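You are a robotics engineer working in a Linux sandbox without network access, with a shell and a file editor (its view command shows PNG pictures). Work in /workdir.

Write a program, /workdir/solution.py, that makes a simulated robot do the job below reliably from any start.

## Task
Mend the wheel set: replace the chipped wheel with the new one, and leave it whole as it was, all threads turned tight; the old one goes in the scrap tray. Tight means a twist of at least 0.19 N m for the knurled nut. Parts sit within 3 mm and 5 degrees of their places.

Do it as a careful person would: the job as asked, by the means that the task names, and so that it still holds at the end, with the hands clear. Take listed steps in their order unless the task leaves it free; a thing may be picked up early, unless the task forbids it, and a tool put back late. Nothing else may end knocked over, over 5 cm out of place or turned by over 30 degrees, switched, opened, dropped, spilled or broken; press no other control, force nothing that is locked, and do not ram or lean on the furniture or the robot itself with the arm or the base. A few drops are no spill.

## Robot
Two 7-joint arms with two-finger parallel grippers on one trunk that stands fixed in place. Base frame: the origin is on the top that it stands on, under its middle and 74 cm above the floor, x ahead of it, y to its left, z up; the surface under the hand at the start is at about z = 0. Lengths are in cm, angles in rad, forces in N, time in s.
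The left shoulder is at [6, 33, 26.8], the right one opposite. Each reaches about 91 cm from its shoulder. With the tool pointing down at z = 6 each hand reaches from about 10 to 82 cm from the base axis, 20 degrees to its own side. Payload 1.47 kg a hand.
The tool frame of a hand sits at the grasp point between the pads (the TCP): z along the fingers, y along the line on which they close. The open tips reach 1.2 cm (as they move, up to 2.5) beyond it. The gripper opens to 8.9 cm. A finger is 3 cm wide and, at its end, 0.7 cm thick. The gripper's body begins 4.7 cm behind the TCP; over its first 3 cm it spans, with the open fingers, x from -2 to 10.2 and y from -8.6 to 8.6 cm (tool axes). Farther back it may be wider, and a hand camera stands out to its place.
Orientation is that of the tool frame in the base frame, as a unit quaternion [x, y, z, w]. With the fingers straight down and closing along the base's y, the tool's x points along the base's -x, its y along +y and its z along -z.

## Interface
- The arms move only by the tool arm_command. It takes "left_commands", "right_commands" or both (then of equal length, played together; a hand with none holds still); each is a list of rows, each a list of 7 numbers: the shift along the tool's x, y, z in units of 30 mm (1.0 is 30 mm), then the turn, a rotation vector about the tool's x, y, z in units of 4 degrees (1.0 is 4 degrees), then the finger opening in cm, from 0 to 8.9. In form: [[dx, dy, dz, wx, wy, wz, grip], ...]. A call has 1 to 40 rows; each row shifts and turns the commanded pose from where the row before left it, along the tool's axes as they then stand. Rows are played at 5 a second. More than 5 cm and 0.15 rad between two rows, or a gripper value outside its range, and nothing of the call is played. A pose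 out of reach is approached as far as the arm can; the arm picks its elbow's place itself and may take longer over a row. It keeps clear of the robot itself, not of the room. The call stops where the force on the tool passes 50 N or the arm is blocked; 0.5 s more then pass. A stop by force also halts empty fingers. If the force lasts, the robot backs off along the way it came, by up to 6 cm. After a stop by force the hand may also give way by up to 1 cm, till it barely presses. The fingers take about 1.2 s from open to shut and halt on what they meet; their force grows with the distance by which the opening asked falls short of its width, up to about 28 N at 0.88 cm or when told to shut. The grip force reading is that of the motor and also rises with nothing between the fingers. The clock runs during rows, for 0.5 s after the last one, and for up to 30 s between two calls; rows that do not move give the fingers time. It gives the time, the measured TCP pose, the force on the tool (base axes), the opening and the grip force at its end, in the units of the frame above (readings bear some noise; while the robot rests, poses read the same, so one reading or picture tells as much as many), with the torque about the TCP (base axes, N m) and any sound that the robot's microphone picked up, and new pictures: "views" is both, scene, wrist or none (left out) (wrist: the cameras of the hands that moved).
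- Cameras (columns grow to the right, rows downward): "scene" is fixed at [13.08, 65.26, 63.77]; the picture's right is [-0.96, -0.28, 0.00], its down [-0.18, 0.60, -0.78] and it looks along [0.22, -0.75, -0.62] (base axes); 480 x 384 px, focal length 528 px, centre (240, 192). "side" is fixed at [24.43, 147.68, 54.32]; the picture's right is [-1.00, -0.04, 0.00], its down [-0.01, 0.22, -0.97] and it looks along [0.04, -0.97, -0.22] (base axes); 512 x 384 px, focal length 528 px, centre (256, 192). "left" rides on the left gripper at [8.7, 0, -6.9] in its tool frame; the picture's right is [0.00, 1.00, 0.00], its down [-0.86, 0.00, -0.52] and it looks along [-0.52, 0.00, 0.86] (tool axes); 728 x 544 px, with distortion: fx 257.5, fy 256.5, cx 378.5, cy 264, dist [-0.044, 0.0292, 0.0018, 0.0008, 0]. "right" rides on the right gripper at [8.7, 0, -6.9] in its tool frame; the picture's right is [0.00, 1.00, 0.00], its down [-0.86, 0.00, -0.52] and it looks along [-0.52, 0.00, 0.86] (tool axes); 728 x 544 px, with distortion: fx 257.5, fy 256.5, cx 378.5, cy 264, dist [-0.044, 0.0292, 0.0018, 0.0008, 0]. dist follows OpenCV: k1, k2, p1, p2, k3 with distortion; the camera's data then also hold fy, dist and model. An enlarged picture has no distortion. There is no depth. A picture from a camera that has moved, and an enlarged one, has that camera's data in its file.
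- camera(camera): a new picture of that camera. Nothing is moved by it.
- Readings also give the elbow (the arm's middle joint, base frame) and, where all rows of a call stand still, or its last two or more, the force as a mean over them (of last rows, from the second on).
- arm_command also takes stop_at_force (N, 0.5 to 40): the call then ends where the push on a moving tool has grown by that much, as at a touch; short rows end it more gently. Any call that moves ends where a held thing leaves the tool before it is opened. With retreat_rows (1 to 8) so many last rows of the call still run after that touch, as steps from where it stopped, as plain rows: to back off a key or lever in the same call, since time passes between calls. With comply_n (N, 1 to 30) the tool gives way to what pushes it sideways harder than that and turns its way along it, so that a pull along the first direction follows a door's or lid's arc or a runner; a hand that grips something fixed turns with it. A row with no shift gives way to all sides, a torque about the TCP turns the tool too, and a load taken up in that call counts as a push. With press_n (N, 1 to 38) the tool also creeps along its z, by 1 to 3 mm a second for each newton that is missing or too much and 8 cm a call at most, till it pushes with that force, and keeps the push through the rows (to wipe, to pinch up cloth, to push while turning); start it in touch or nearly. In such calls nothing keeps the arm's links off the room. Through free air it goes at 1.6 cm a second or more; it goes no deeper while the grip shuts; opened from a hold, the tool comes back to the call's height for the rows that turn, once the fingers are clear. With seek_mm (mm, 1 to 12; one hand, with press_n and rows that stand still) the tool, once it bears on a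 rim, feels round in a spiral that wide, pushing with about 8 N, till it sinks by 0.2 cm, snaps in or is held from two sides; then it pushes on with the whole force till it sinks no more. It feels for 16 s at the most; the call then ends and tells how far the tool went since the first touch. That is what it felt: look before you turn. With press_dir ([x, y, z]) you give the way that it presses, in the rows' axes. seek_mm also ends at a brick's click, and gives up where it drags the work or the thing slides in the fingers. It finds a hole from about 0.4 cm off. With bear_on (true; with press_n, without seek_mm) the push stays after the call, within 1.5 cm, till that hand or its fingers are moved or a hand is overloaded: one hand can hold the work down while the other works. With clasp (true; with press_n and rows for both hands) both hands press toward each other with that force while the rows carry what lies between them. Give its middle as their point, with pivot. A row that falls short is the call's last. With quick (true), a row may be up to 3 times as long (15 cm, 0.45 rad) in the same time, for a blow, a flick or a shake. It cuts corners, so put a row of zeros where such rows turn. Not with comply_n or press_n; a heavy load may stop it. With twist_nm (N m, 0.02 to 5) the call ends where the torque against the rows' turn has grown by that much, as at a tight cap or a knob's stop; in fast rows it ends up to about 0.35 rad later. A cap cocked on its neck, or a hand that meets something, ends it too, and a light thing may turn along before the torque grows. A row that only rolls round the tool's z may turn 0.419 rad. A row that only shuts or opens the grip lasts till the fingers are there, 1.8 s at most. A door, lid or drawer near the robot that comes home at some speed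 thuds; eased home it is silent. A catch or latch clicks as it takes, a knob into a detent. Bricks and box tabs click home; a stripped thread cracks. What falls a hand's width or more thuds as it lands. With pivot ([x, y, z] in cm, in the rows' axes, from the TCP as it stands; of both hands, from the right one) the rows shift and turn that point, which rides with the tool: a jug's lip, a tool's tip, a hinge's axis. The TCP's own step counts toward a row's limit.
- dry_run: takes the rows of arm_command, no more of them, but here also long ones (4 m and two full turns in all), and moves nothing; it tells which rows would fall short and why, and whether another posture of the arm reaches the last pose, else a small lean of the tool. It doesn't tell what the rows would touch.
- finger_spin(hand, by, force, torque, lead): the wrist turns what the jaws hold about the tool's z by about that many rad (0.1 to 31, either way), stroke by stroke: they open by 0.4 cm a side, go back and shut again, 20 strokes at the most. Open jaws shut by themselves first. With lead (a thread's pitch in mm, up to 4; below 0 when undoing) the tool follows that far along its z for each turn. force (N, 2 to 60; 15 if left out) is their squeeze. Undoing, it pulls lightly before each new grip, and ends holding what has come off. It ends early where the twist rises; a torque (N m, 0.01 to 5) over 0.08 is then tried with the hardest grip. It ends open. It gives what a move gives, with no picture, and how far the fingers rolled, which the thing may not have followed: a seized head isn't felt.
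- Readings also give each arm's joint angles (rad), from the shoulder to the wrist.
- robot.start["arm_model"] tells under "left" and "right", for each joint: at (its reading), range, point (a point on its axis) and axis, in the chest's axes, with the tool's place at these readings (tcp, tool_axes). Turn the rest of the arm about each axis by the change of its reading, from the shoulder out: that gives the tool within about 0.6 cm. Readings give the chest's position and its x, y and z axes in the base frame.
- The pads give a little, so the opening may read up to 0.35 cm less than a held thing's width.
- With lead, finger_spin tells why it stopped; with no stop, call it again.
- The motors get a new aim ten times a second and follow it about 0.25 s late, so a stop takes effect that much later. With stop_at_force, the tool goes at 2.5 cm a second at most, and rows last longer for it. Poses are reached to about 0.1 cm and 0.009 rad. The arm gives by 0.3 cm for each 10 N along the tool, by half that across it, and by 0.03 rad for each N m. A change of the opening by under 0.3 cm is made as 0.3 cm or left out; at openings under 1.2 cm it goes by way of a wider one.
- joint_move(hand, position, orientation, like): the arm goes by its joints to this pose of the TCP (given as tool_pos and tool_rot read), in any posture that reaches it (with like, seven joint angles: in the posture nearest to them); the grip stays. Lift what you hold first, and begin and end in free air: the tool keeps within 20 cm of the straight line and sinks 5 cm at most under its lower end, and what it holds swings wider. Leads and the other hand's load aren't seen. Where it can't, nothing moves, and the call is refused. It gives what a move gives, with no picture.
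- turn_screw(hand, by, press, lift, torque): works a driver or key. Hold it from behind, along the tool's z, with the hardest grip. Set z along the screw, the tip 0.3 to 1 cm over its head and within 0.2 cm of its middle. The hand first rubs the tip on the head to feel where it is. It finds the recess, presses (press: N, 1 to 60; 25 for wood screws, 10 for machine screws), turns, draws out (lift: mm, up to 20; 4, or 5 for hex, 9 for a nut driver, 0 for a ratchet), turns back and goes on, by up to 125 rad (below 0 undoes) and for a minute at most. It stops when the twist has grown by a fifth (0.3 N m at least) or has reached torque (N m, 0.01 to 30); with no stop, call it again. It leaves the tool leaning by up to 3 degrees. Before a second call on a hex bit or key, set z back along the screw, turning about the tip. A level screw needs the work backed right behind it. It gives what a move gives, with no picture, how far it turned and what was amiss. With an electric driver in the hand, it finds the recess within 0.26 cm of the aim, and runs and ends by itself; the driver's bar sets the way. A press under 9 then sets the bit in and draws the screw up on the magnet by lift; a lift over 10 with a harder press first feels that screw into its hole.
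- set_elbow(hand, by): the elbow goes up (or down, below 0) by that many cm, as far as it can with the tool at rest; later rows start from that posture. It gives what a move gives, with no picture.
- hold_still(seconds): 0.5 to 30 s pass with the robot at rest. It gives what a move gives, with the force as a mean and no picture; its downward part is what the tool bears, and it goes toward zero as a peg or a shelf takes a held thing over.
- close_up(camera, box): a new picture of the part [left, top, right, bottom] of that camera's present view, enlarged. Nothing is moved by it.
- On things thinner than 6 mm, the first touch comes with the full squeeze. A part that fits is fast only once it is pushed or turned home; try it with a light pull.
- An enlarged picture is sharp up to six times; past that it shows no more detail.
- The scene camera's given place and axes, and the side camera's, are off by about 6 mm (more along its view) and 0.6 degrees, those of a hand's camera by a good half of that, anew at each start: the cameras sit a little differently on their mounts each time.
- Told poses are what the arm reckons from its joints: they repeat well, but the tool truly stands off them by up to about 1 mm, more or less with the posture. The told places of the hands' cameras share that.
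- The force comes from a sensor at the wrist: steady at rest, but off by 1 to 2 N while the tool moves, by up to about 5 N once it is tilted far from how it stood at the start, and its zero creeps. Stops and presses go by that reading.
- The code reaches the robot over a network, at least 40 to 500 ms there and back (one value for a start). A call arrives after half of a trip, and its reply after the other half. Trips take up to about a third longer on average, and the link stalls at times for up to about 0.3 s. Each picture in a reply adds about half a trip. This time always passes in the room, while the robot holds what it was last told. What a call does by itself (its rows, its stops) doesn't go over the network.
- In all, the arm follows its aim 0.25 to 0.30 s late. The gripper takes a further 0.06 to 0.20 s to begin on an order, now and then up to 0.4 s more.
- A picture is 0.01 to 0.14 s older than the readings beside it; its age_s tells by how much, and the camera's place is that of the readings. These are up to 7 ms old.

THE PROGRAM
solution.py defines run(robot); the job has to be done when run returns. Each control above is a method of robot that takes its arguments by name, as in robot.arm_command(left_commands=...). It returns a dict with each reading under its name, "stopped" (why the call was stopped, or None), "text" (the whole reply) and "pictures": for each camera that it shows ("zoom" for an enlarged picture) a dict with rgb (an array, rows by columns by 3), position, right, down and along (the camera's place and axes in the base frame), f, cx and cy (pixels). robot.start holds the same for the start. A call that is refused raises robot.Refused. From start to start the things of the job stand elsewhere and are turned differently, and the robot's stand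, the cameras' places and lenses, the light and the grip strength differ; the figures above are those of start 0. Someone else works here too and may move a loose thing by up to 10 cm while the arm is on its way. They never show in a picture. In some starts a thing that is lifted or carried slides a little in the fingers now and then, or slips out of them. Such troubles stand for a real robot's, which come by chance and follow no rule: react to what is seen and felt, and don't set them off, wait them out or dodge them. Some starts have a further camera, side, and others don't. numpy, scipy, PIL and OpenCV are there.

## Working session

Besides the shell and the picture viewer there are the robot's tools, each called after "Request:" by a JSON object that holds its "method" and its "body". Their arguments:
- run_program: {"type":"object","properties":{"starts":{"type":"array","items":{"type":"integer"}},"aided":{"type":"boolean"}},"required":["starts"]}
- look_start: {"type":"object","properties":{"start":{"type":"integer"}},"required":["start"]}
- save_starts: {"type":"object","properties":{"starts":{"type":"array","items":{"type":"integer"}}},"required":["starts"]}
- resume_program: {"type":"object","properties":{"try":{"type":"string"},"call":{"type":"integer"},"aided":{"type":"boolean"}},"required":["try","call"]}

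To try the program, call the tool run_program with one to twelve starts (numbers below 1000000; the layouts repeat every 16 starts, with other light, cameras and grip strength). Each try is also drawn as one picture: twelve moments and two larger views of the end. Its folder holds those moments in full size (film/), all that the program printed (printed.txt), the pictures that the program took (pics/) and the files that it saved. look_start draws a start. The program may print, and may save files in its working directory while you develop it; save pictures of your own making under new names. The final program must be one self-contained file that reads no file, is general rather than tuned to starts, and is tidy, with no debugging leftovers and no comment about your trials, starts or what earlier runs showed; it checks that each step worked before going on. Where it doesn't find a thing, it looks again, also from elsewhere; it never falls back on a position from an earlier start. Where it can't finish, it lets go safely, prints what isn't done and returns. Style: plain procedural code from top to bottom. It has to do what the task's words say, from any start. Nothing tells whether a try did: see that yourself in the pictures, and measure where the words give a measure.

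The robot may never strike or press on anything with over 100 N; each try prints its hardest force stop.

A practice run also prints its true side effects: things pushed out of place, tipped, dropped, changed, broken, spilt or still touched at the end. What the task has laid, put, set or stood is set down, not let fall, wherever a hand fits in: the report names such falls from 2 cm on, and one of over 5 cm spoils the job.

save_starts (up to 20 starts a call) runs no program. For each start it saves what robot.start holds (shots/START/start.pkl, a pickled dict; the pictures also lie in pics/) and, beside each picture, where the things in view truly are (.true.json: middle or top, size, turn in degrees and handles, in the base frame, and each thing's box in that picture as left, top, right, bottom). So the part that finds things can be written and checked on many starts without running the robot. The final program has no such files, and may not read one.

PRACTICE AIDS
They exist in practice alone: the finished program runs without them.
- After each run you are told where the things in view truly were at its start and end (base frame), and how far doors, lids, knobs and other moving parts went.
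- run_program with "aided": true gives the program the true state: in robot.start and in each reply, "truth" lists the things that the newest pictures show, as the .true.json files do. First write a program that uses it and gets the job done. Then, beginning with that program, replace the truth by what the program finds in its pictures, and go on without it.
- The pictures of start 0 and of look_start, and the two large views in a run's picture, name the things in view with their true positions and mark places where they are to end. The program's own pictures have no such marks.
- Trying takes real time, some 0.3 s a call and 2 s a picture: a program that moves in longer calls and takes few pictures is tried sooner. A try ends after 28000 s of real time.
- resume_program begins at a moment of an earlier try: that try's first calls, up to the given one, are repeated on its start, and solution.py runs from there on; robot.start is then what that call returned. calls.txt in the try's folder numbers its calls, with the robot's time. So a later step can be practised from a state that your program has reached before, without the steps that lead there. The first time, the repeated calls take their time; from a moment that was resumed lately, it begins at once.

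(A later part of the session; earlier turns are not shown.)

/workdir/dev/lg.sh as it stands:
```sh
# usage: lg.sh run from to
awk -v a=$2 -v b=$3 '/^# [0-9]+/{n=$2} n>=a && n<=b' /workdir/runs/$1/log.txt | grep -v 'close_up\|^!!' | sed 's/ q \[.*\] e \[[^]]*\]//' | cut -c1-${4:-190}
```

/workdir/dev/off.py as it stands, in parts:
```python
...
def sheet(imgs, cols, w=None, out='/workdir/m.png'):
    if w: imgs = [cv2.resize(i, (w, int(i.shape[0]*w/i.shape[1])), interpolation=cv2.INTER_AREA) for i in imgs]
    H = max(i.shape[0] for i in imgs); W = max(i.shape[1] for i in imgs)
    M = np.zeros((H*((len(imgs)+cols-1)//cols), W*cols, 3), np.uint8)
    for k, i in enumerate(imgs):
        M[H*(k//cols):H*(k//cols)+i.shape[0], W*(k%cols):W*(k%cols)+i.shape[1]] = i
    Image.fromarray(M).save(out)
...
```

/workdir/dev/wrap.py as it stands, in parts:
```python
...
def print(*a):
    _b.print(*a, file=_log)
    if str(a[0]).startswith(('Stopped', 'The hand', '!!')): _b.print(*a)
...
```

```bash
cd /workdir; rm -f m.png; sh dev/lg.sh 018_start59 296 320; ls runs/018_start59/pics | tail -12; python3 - <<'E'
import sys
sys.path.insert(0,'dev')
from off import *
fs=sorted(glob.glob('runs/018_start59/pics/*.png'), key=lambda f:int(f.split('/')[-1].split('_')[0]))
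full=[f for f in fs if 'left' in f]
print(full)
imgs=[np.array(Image.open(f).convert('RGB')) for f in full[4:5]+fs[-7:]]
imgs.append(np.array(Image.open(sorted(glob.glob('runs/018_start59/film/*'))[-1]).convert('RGB')))
sheet(imgs,3,520)
E
```

```text
   onspindle flange [21.07 -9.97 10.83] off [0.03 0.01 0.03] support 0.97 True
== put_on nut
# 297 dry NO in_reach<travel<pick_up left hand would fall short: row 17, 18, 19, 20, 21, 22, 23 (row 17: the arm would meet the other arm; short by 2.8 cm and 0.0 rad;
# 299 follow<travel<pick_up t494 [8.05, -19.46, 6.46] az-148/0 F [-0.7, -0.1, 0.4] Tz -0.01 o 5.27 0.1  
   inspect nut [  7.53 -19.77  -0.  ] off [-0.42 -0.32] support 0.60 True
# 301 pick_up<fetch<put_on t495 [7.53, -19.85, 5.03] az-148/0 F [-0.4, 0.3, 0.4] Tz -0.01 o 5.27 0.0  
# 302 pick_up<fetch<put_on t497 [7.54, -19.81, 2.49] az-148/0 F [-0.7, -0.2, -0.1] Tz 0.0 o 5.27 0.1  
# 303 set_fingers<take_hold<pick_up t498 [7.56, -19.83, 2.51] az-148/0 F [-0.2, -0.7, 1.2] Tz 0.0 o 3.56 27.6  
# 304 rise<pick_up<fetch t499 [7.56, -19.71, 5.04] az-148/0 F [-0.7, 0.2, -0.4] Tz 0.0 o 3.56 27.8  
# 306 follow<travel<spindle_heading t504 [21.1, -9.94, 19.11] az-71/0 F [-0.8, 0.2, -0.5] Tz 0.01 o 3.56 27.8  
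   gauge nut shift [-0.31 -0.03  0.35] world [-0.08  0.31 -0.35] pitch 0.2 support 0.74
# 308 slide_on<put_on t505 [21.11, -10.27, 19.15] az-71/0 F [-0.8, -0.3, -0.8] Tz -0.01 o 3.56 27.8  
# 309 feel_down<work_down<slide_on t509 [21.1, -10.3, 15.8] az-71/0 F [-0.3, -0.3, -0.7] Tz 0.0 o 3.56 28.6  
   work_down nut over rest -0.71 [0.5 0.  0.1]
# 310 set_fingers<let_go<put_on t510 [21.11, -10.3, 15.81] az-71/0 F [-0.4, -0.4, 0.2] Tz 0.0 o 5.27 0.1  
# 312 follow<travel<spindle_heading t511 [21.01, -9.98, 19.99] az-71/0 F [-0.3, -0.4, 0.6] Tz -0.01 o 5.27 0.1  
   onspindle nut [ 21.   -10.05  12.11] off [-0.03 -0.08 -0.39] support 0.71 True
   onspindle nut [ 20.99 -10.05  12.11] off [-0.04 -0.08 -0.39] support 0.74 True
# 316 grip_on_spindle<screw_down_nut<put_on t514 [21.04, -9.97, 14.97] az-71/0 F [-0.5, -0.3, 0.8] Tz 0.0 o 5.27 0.0  
# 317 set_fingers<take_hold<grip_on_spindle t516 [21.02, -9.94, 14.95] az-71/0 F [-0.4, -0.1, 0.8] Tz 0.0 o 3.53 27.9  
# 320 regrip<screw_down_nut<put_on t518 [21.08, -9.98, 14.99] az84/0 F [-0.4, -0.4, 0.7] Tz -0.01 o 4.75 0.1  
331_zoom.json
331_zoom.png
337_zoom.json
337_zoom.png
341_zoom.json
341_zoom.png
348_zoom.json
348_zoom.png
355_zoom.json
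355_zoom.png
357_zoom.json
357_zoom.png
['runs/018_start59/pics/000_left.png', 'runs/018_start59/pics/006_left.png', 'runs/018_start59/pics/011_left.png', 'runs/018_start59/pics/014_left.png', 'runs/018_start59/pics/107_left.png', 'runs/018_start59/pics/220_left.png', 'runs/018_start59/pics/228_left.png']
```

View /workdir/m.png

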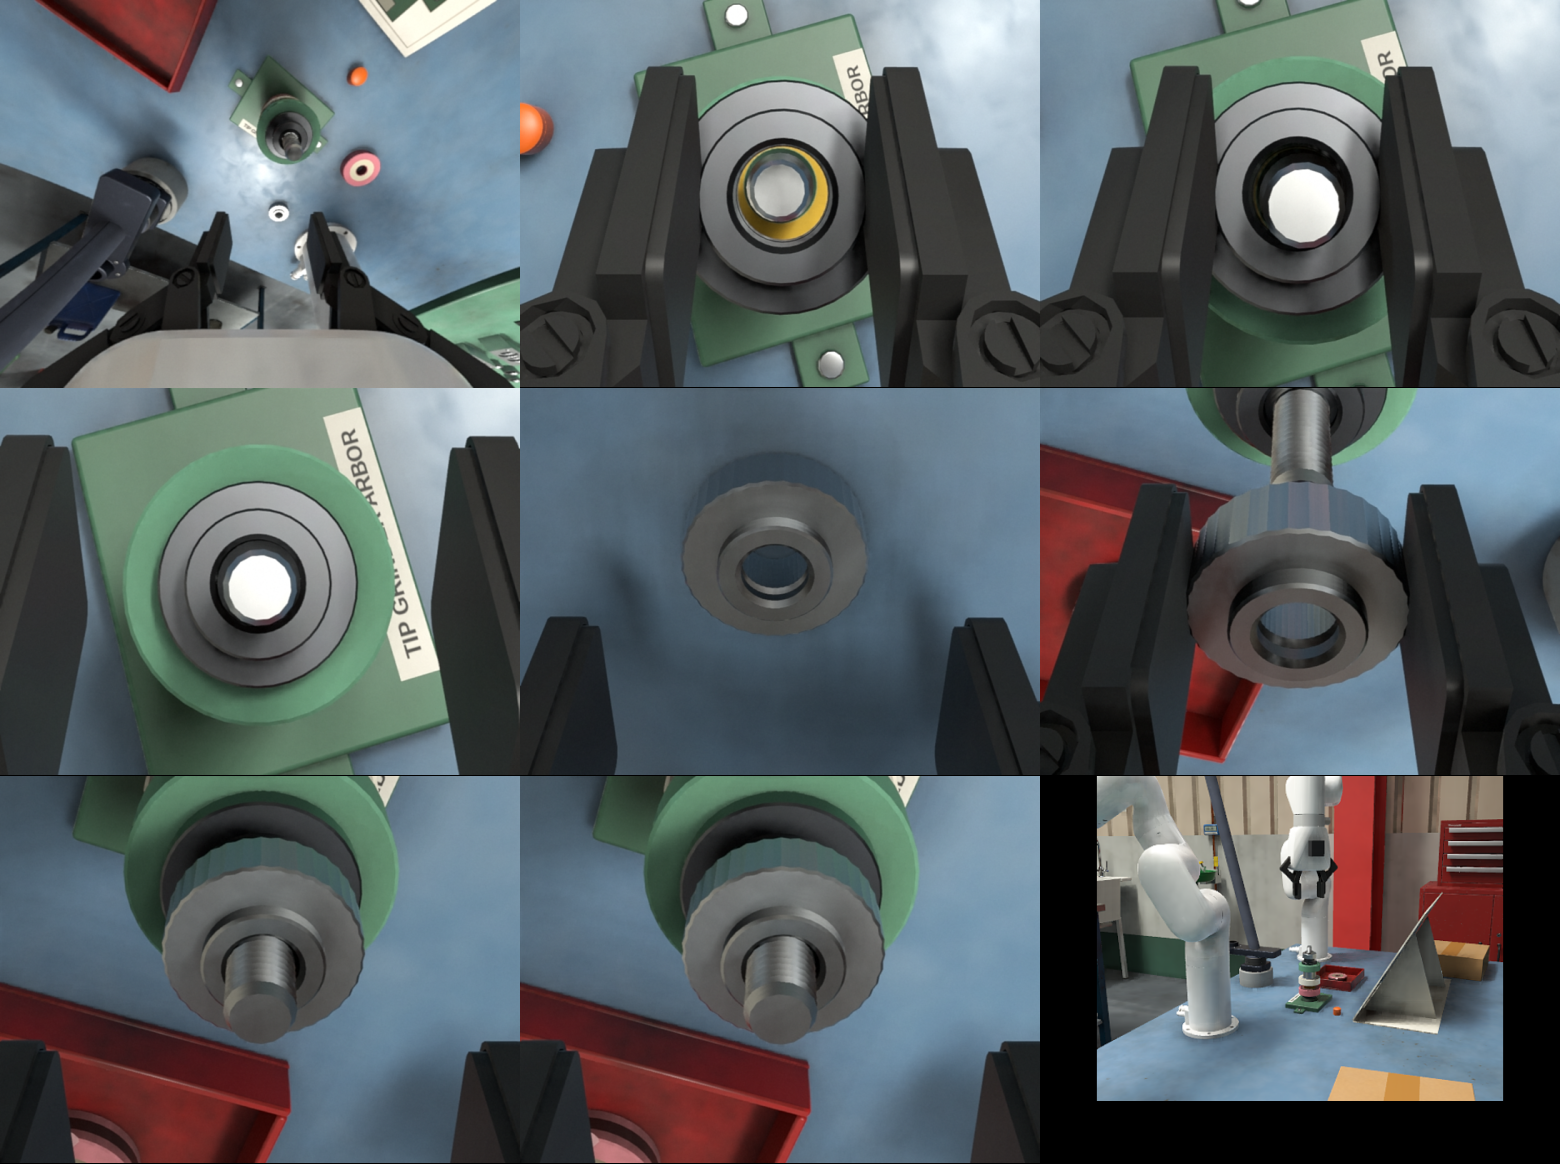

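```bash
cd /workdir; sh dev/lg.sh 018_start53 243 275 170; echo; sh dev/lg.sh 018_start55 322 378 150 | grep -v 'set_fingers'
```

```text
# 243 pick_up<fetch<put_on t484 [31.05, 10.97, 5.15] az-97/45 F [2.2, -0.4, -0.1] Tz -0.22 o 7.33 0.0  
# 244 pick_up<fetch<put_on t486 [31.01, 11.0, 2.76] az-97/45 F [2.0, -0.4, -0.1] Tz -0.21 o 7.33 0.1  
# 245 set_fingers<take_hold<pick_up t489 [30.99, 11.01, 2.75] az-97/45 F [2.2, -0.3, -0.1] Tz -0.22 o 5.54 26.8  
# 246 rise<pick_up<fetch t490 [31.0, 11.02, 5.19] az-97/45 F [1.8, -0.4, -0.8] Tz -0.2 o 5.54 27.6  
# 248 follow<travel<spindle_heading t495 [16.21, -14.47, 19.49] az-113/45 F [2.0, -0.2, -0.8] Tz -0.2 o 5.54 27.3  
   gauge green wheel shift [-0.01  0.01  0.03] world [-0.01 -0.   -0.03] pitch 0.4 support 0.96
# 250 slide_on<put_on t497 [16.22, -14.49, 19.05] az-113/45 F [1.7, -0.4, -0.7] Tz -0.18 o 5.54 27.5  
# 251 feel_down<work_down<slide_on t502 [16.21, -14.51, 11.95] az-114/45 F [1.8, -0.8, 0.4] Tz -0.22 o 5.54 27.1 TOUCH 24  
   work_down green wheel over rest -0.03 [ 0.1 -0.4  1.1]
# 252 set_fingers<let_go<put_on t505 [16.21, -14.51, 11.94] az-114/45 F [2.1, -0.4, 0.1] Tz -0.21 o 7.33 0.1  
# 254 follow<travel<spindle_heading t507 [16.18, -14.47, 20.06] az-114/45 F [1.8, -0.4, -0.5] Tz -0.19 o 7.33 0.0  
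   onspindle green wheel [ 15.99 -15.02   9.12] off [ 0.03 -0.02 -0.08] support 0.77 True
== put_on flange
# 257 follow<travel<pick_up t511 [29.59, -35.37, 7.48] az-106/45 F [2.2, -0.4, 0.0] Tz -0.23 o 4.52 0.1  
   inspect flange [ 29.36 -36.13  -0.  ] off [ 0.   -0.02] support 0.99 True
# 259 pick_up<fetch<put_on t513 [29.56, -35.39, 6.04] az-106/45 F [2.2, -0.4, 0.1] Tz -0.22 o 4.52 0.1  
# 260 pick_up<fetch<put_on t515 [29.57, -35.38, 3.51] az-106/45 F [2.3, -0.4, 0.0] Tz -0.24 o 4.52 0.0  
# 261 set_fingers<take_hold<pick_up t517 [29.57, -35.37, 3.51] az-106/45 F [2.4, -0.5, 0.1] Tz -0.25 o 0.0 22.4  
# 262 set_fingers<take_hold<pick_up t519 [29.57, -35.37, 3.51] az-106/45 F [2.3, -0.5, 0.1] Tz -0.24 o 4.49 0.0  
# 263 rise<pick_up<fetch t520 [29.54, -35.36, 7.48] az-106/45 F [1.9, -0.4, 0.3] Tz -0.2 o 4.49 0.1  
# 265 follow<travel<pick_up t522 [29.56, -35.37, 7.5] az-106/45 F [1.9, -0.4, 0.2] Tz -0.2 o 4.49 0.1  
   inspect flange [ 30.86 -36.4   -0.  ] off [ 1.49 -0.27] support 0.01 True
# 267 camera full_view<search<pick_up
# 269 follow<travel<pick_up t525 [25.63, -44.14, 7.4] az-111/45 F [2.1, -0.1, 0.1] Tz -0.21 o 4.49 0.0  
   inspect flange [ 25.49 -44.86  -0.  ] off [0.09 0.04] support 1.00 True
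# 271 pick_up<fetch<put_on t527 [25.75, -44.1, 6.11] az-111/45 F [2.1, -0.6, -0.1] Tz -0.22 o 4.49 0.0  
# 272 pick_up<fetch<put_on t529 [25.77, -44.14, 3.52] az-111/45 F [2.3, -0.4, -0.1] Tz -0.22 o 4.49 0.0  
# 273 set_fingers<take_hold<pick_up t531 [25.78, -44.14, 3.53] az-111/45 F [2.1, -0.4, 0.1] Tz -0.2 o 2.81 27.4  
# 274 rise<pick_up<fetch t532 [25.75, -44.1, 6.0] az-111/45 F [2.0, -0.3, -0.8] Tz -0.2 o 2.81 28.3  

# 323 regrip<screw_down_nut<put_on t546 [20.94, -10.03, 15.93] az83/0 F [-0.3, 0.1, 0.0] Tz 0.02 o 4.76 0.1  
# 325 screw_down_nut<put_on t553 [20.99, -10.03, 15.79] az133/0 F [-0.8, 2.1, 4.3] Tz 0.04 o 3.52 27.6  
# 326 regrip<screw_down_nut<put_on t558 [20.97, -10.03, 15.75] az83/0 F [0.1, 0.6, -0.3] Tz 0.0 o 4.76 0.1  
# 328 screw_down_nut<put_on t564 [20.98, -10.0, 15.61] az133/0 F [-0.1, 1.1, 2.6] Tz 0.06 o 3.55 28.1  
# 329 regrip<screw_down_nut<put_on t568 [20.97, -9.98, 15.68] az83/0 F [-0.4, 0.5, -0.5] Tz 0.0 o 4.76 0.1  
# 331 screw_down_nut<put_on t575 [20.96, -9.97, 15.53] az133/0 F [-0.3, 2.7, 4.4] Tz 0.04 o 3.6 27.8  
# 332 regrip<screw_down_nut<put_on t580 [20.91, -10.01, 15.53] az83/0 F [-0.3, 0.6, -0.2] Tz 0.0 o 4.79 0.1  
# 334 screw_down_nut<put_on t586 [20.99, -10.01, 15.37] az133/0 F [0.3, 2.4, 4.4] Tz 0.04 o 3.55 27.2  
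# 335 regrip<screw_down_nut<put_on t591 [20.95, -10.04, 15.32] az83/0 F [-0.4, 0.4, 0.1] Tz 0.01 o 4.76 0.1  
# 337 screw_down_nut<put_on t598 [21.0, -10.03, 15.16] az133/0 F [-0.3, 1.8, 3.3] Tz 0.04 o 3.52 28.0  
# 338 regrip<screw_down_nut<put_on t602 [20.95, -10.07, 15.21] az83/0 F [-0.3, 0.4, -0.1] Tz 0.01 o 4.76 0.1  
# 340 screw_down_nut<put_on t609 [21.0, -10.04, 15.02] az133/0 F [0.7, 2.1, 2.9] Tz 0.04 o 3.55 28.4  
# 341 regrip<screw_down_nut<put_on t613 [20.93, -10.02, 15.04] az83/0 F [-0.1, 0.5, -0.2] Tz 0.0 o 4.85 0.1  
# 343 screw_down_nut<put_on t615 [20.97, -10.01, 15.05] az73/0 F [0.2, 0.7, 0.3] Tz -0.03 o 3.55 27.7 stopped in row 3 : the torque grew by the amount
   gauge nut shift [-0.05  0.02  0.05] world [ 0.01 -0.05 -0.05] pitch -0.0 support 0.89
# 345 regrip<tighten<screw_down_nut t618 [20.97, -10.0, 15.0] az-47/0 F [0.1, 0.5, 0.1] Tz 0.0 o 4.76 0.1  
# 347 tighten<screw_down_nut<put_on t621 [20.97, -9.99, 15.0] az-49/0 F [0.5, 0.3, 0.0] Tz 0.04 o 3.55 28.0  
# 348 tighten<screw_down_nut<put_on t622 [20.97, -9.99, 15.0] az-51/0 F [0.2, 0.5, -0.1] Tz 0.03 o 3.55 27.5  
# 349 tighten<screw_down_nut<put_on t622 [20.97, -9.99, 15.0] az-53/0 F [0.0, 0.6, 0.3] Tz 0.04 o 3.55 28.4  
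# 350 tighten<screw_down_nut<put_on t623 [20.97, -9.99, 15.0] az-55/0 F [0.3, 0.2, -0.3] Tz 0.04 o 3.55 27.7  
# 351 tighten<screw_down_nut<put_on t624 [20.97, -9.99, 14.99] az-57/0 F [0.5, 0.4, -0.1] Tz 0.02 o 3.55 27.4  
# 352 tighten<screw_down_nut<put_on t625 [20.97, -9.99, 14.99] az-59/0 F [0.3, 0.6, -0.3] Tz 0.02 o 3.55 28.1  
# 353 tighten<screw_down_nut<put_on t626 [20.97, -9.99, 14.99] az-61/0 F [0.0, 0.3, -0.3] Tz 0.02 o 3.55 27.5  
# 354 tighten<screw_down_nut<put_on t627 [20.97, -9.99, 14.99] az-63/0 F [0.1, 0.2, -0.2] Tz 0.04 o 3.55 27.7  
# 355 tighten<screw_down_nut<put_on t628 [20.97, -9.99, 14.99] az-65/0 F [-0.2, 0.6, -0.3] Tz 0.05 o 3.55 28.1  
# 356 tighten<screw_down_nut<put_on t629 [20.97, -9.99, 14.99] az-67/0 F [0.0, 0.5, -0.1] Tz 0.04 o 3.55 27.9  
# 357 tighten<screw_down_nut<put_on t630 [20.97, -9.99, 14.99] az-69/0 F [-0.1, 0.5, 0.0] Tz 0.02 o 3.55 27.8  
# 358 tighten<screw_down_nut<put_on t631 [20.97, -9.99, 14.99] az-71/0 F [0.1, 0.6, 0.2] Tz 0.04 o 3.55 27.6  
# 359 tighten<screw_down_nut<put_on t632 [20.97, -9.99, 14.99] az-73/0 F [-0.1, 0.4, 0.2] Tz 0.03 o 3.55 27.7  
# 360 tighten<screw_down_nut<put_on t632 [20.97, -9.99, 14.99] az-75/0 F [0.0, 0.6, 0.0] Tz 0.03 o 3.55 27.6  
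# 361 tighten<screw_down_nut<put_on t634 [20.98, -9.99, 14.99] az-77/0 F [0.4, 0.5, -0.1] Tz 0.04 o 3.55 27.9  
# 362 tighten<screw_down_nut<put_on t634 [20.99, -9.99, 14.98] az-79/0 F [0.5, 0.5, 0.2] Tz 0.04 o 3.55 27.5  
# 363 tighten<screw_down_nut<put_on t635 [20.99, -9.99, 14.98] az-81/0 F [0.2, 0.3, -0.1] Tz 0.03 o 3.55 28.0  
# 364 tighten<screw_down_nut<put_on t636 [20.99, -9.99, 14.98] az-83/0 F [0.1, 0.4, 0.0] Tz 0.03 o 3.55 27.7  
# 365 tighten<screw_down_nut<put_on t637 [20.99, -9.99, 14.98] az-85/0 F [0.2, 0.2, -0.3] Tz 0.03 o 3.55 28.1  
# 366 tighten<screw_down_nut<put_on t638 [20.99, -9.99, 14.98] az-87/0 F [0.1, 0.0, -0.1] Tz 0.04 o 3.55 27.2  
# 367 tighten<screw_down_nut<put_on t639 [20.99, -9.99, 14.98] az-89/0 F [0.0, 0.5, 0.0] Tz 0.04 o 3.55 27.8  
# 368 tighten<screw_down_nut<put_on t640 [20.99, -9.99, 14.98] az-91/0 F [0.0, 0.1, 0.3] Tz 0.03 o 3.55 27.9  
# 369 tighten<screw_down_nut<put_on t641 [20.99, -9.99, 14.98] az-93/0 F [0.3, 0.3, 0.1] Tz 0.03 o 3.55 28.1  
# 370 tighten<screw_down_nut<put_on t642 [20.99, -9.99, 14.98] az-95/0 F [0.3, 0.5, 0.3] Tz 0.03 o 3.55 27.8  
# 371 tighten<screw_down_nut<put_on t642 [20.99, -9.99, 14.98] az-97/0 F [0.5, 0.6, 0.1] Tz 0.03 o 3.55 27.8  
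   twist 0.05
# 372 regrip<screw_down_nut<put_on t646 [20.89, -9.98, 14.99] az83/0 F [0.3, 0.4, 0.0] Tz 0.0 o 4.76 0.0  
# 374 screw_down_nut<put_on t652 [20.96, -10.0, 14.86] az-139/0 F [1.2, 0.1, 0.2] Tz -0.16 o 3.55 27.5 stopped in row 12 : the torque grew by the amou
   gauge nut shift [ 0.01  0.01 -0.02] world [-0.01  0.    0.02] pitch 0.5 support 0.88
# 376 regrip<tighten<screw_down_nut t654 [20.95, -10.01, 15.06] az-47/0 F [0.2, 0.4, -0.2] Tz 0.01 o 4.76 0.1  
# 378 tighten<screw_down_nut<put_on t657 [20.98, -10.0, 15.06] az-48/0 F [0.0, 0.4, -0.3] Tz 0.19 o 3.55 27.8  
```

```bash
cd /workdir; sh dev/lg.sh 018_start49 248 268 170; python3 - <<'E'
import json,glob
d=json.load(open('/workdir/shots/0/pics/000_left.true.json'))
print(json.dumps(d)[:2500])
E
grep -c "dry NO" runs/018_*/log.txt; grep -h "work_down" runs/018_*/log.txt | grep -v "^#" | awk '{print $2,$3,$5,$6}' | tr '\n' ';'
```

```text
# 248 set_fingers<take_hold<pick_up t485 [28.74, -36.1, 2.68] az-127/45 F [2.0, 2.1, -0.3] Tz -0.05 o 5.6 27.3  
# 249 rise<pick_up<fetch t486 [28.79, -36.06, 5.17] az-127/45 F [2.2, 1.7, -1.8] Tz -0.05 o 5.6 27.6  
# 251 follow<travel<spindle_heading t489 [26.64, -31.27, 19.35] az-122/45 F [1.8, 1.4, -0.6] Tz -0.05 o 0.99 1.7 stopped in row 7 : the held thing left the tool; the comm
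# 252 set_fingers<let_go<recover t491 [26.67, -31.26, 19.31] az-122/45 F [1.7, 1.5, -0.7] Tz -0.05 o 7.33 0.1  
# 253 hold_still t494 [26.67, -31.26, 19.31] az-122/45 F [1.8, 1.5, -0.7] Tz -0.05 o 7.33 0.1  
# 254 rise<recover t495 [26.65, -31.27, 19.83] az-122/45 F [1.8, 1.2, -0.9] Tz -0.07 o 7.33 0.0  
# 255 camera full_view<search<recover
# 256 dry NO in_reach<travel<pick_up left hand would fall short: row 9, 10, 11, 12 (row 9: the arm is stretched; short by 0.2 cm and 0.087 rad; no clear posture reache
# 257 dry NO in_reach<travel<pick_up left hand would fall short: row 9, 10, 11, 12, 13, 14, 15 (row 9: the arm is stretched; short by 0.2 cm and 0.105 rad; no clear po
# 259 follow<travel<pick_up t500 [25.38, -32.56, 6.66] az-149/45 F [2.2, 1.9, -1.6] Tz 0.05 o 7.33 0.0  
   inspect green wheel [ 24.85 -32.82  -0.  ] off [-0.05  0.08] support 0.94 True
# 261 pick_up<fetch<put_on t501 [25.35, -32.61, 5.22] az-149/45 F [2.2, 1.9, -1.4] Tz 0.06 o 7.33 0.0  
# 262 pick_up<fetch<put_on t503 [25.32, -32.58, 2.69] az-149/45 F [2.3, 1.8, -1.3] Tz 0.05 o 7.33 0.0  
# 263 set_fingers<take_hold<pick_up t506 [25.33, -32.58, 2.71] az-149/45 F [2.4, 1.7, -1.4] Tz 0.07 o 5.6 27.9  
# 264 rise<pick_up<fetch t507 [25.32, -32.55, 5.16] az-149/45 F [2.3, 1.8, -2.5] Tz 0.04 o 5.6 27.7  
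# 266 follow<travel<spindle_heading t510 [21.2, -19.55, 19.32] az-110/45 F [1.8, 0.8, -0.8] Tz -0.14 o 5.6 27.8  
   gauge green wheel shift [-0.01 -0.09  0.04] world [ 0.08 -0.05 -0.03] pitch 3.2 support 0.94
# 268 slide_on<put_on t512 [21.14, -19.49, 19.05] az-109/45 F [1.9, 1.1, -1.1] Tz -0.11 o 5.6 27.3  
{"time_s": 0.0, "things": [{"name": "new wheel", "centre": [11.8, -22.5, 0.8], "size": [5.6, 5.6, 1.6], "yaw": 158.0, "tilt": 0, "foot_top_z": [0.0, 1.6], "box": [142, -112, 191, -87]}, {"name": "white wheel", "centre": [21.0, -10.0, 6.4], "size": [5.6, 5.6, 1.6], "yaw": -90.0, "tilt": 0, "foot_top_z": [5.6, 7.2], "box": [284, -31, 336, 41]}, {"name": "long spacer", "centre": [21.0, -10.0, 8.2], "size": [3.2, 3.2, 2.0], "yaw": -90.0, "tilt": 0, "foot_top_z": [7.2, 9.2]}, {"name": "green wheel", "centre": [21.0, -10.0, 10.0], "size": [5.6, 5.6, 1.6], "yaw": -90.0, "tilt": 0, "foot_top_z": [9.2, 10.8], "box": [245, -97, 330, 31]}, {"name": "clamping flange", "centre": [21.0, -10.0, 11.6], "size": [4.0, 4.0, 1.6], "yaw": -90.0, "tilt": 0, "foot_top_z": [10.8, 12.4], "box": [260, -72, 316, 11]}, {"name": "knurled nut", "centre": [21.0, -10.0, 13.3], "size": [3.6, 3.6, 1.6], "yaw": -90.0, "tilt": 0, "foot_top_z": [12.5, 14.1], "box": [239, -98, 306, -4]}, {"name": "thread cap", "centre": [21.0, -10.0, 15.2], "size": [1.9, 1.9, 1.7], "yaw": -90.0, "tilt": 0, "foot_top_z": [14.3, 16.0], "box": [239, -98, 286, -33]}, {"name": "chipped wheel", "centre": [21.0, -10.0, 3.6], "size": [5.6, 5.6, 1.6], "yaw": -90.0, "tilt": 0, "foot_top_z": [2.8, 4.4], "box": [295, -13, 340, 47]}, {"name": "scrap tray", "top": [22.0, 10.0, 0.4], "size": [13.8, 11.8], "yaw": -90.0}, {"name": "leaflet", "centre": [55.9, -8.0, 13.3], "size": [42.0, 19.3, 26.5], "yaw": -106.0, "tilt": 0, "foot_top_z":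 [0.0, 26.5], "box": [74, 196, 498, 494]}, {"name": "scrap tray", "centre": [22.0, 10.0, 1.4], "size": [15.0, 13.0, 2.8], "yaw": -90.0, "tilt": 0, "foot_top_z": [0.0, 2.8], "box": [424, -101, 627, 100]}, {"name": "dressing stick carton", "centre": [53.0, -57.0, 3.0], "size": [18.0, 20.0, 6.0], "yaw": -83.0, "tilt": 0, "foot_top_z": [0.0, 6.0], "box": [-168, 193, 154, 348]}]}
runs/018_start49/log.txt:2
runs/018_start53/log.txt:0
runs/018_start55/log.txt:5
runs/018_start59/log.txt:11
runs/018_start60/log.txt:0
runs/018_start62/log.txt:0
new wheel rest -0.03;short spacer rest 7.58;short spacer rest -0.03;white wheel rest -0.02;long spacer rest -0.03;green wheel rest 0.04;flange over 0.09 [-0.1;nut over -0.14 [0.1;cap over 0.73 [-0.3;cap over 0.70 [;cap over -0.09 [-0.3;new wheel rest -0.04;short spacer rest 0.10;white wheel rest 0.00;long spacer rest -0.06;green wheel rest -0.03;flange over 0.05 [0.2;nut over -0.13 [;cap over -0.07 [0.3;new wheel rest -0.07;short spacer rest 0.08;white wheel rest -0.07;long spacer rest 4.75;long spacer rest 0.02;green wheel rest 2.70;green wheel rest -0.08;flange over 0.03 [-0.3;nut over 1.49 [-0.3;nut over 1.43 [;nut over 1.44 [-0.3;nut over -0.17 [0.1;cap over 0.71 [;cap over 0.73 [-0.6;cap over 0.66 [-0.6;cap over 0.65 [-0.2;cap over -0.11 [0.;new wheel rest 0.03;short spacer rest 0.09;white wheel rest 0.04;long spacer rest 4.88;long spacer rest 0.05;green wheel rest 0.00;flange over 1.36 [0.5;flange over 0.03 [0.2;nut over -0.71 [0.5;new wheel rest -0.02;short spacer rest 0.05;white wheel rest 6.38;white wheel rest -0.05;long spacer rest -0.07;green wheel rest -0.03;flange over 1.41 [0.;flange over -0.01 [-0.4;nut over -0.16 [0.5;cap over -0.10 [0.1;new wheel rest 0.00;short spacer rest 0.17;white wheel rest -0.02;long spacer rest 4.80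;long spacer rest 0.12;green wheel rest -0.03;flange over 1.31 [-0.1;flange over -0.02 [0.2;nut over -0.14 [-0.3;cap over 0.69 [-0.3;cap over -0.07 [-0.1;
```

```bash
cd /workdir; cat > dev/stat.py <<'E'
import sys, re, glob
for f in sorted(glob.glob(f'/workdir/runs/{sys.argv[1]}_*/log.txt')):
    L = open(f).read().split('\n'); out = []; n = 0
    for l in L:
        if l.startswith('# '): n = l.split()[1]
        m = re.match(r'\s+gauge (.*) shift \[(.*?)\].*pitch (\S+) support (\S+)', l)
        if m:
            s = [float(v) for v in m.group(2).split()]
            if max(map(abs, s)) > 0.28 or abs(float(m.group(3))) > 4.5 or float(m.group(4)) < 0.65: out.append(f'{n} gauge {m.group(1)} {s} p{m.group(3)} s{m.group(4)}')
        m = re.match(r'\s+(inspect|onspindle) ([a-z ]+) \[.*support (\S+) (\w+)', l)
        if m and (float(m.group(3)) < 0.7 or m.group(4) != 'True'): out.append(f'{n} {m.group(1)} {m.group(2)} s{m.group(3)} {m.group(4)}')
        if 'twist' in l[:10]: out.append(l.strip()[:10])
        if 'snap' in l: out.append('snap')
        if l.startswith('   trouble'): out.append(f'{n} {l.strip()}')
    print(f.split('/')[-2], '; '.join(out))
E
python3 dev/stat.py 018; python3 dev/stat.py 016;  python3 dev/stat.py 015
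```

```text
018_start49 twist 0.32; snap
018_start53 266 inspect flange s0.01 True; twist 0.34; snap
018_start55 136 onspindle white wheel s0.69 True; 200 onspindle new wheel s0.59 True; 232 onspindle white wheel s0.69 True; 290 inspect nut s0.06 True; twist 0.05; twist 0.33; snap
018_start59 147 onspindle white wheel s0.65 True; 210 onspindle new wheel s0.68 True; 300 inspect nut s0.60 True; 307 gauge nut [-0.31, -0.03, 0.35] p0.2 s0.74
018_start60 128 inspect long spacer s0.68 True; 280 inspect nut s0.04 True; twist 0.33; snap
018_start62 222 onspindle white wheel s0.69 True; twist 0.32; snap
016_start33 190 inspect short spacer s0.47 True
016_start37 
016_start39 
016_start42 245 onspindle white wheel s0.68 True; twist 0.33; snap
```

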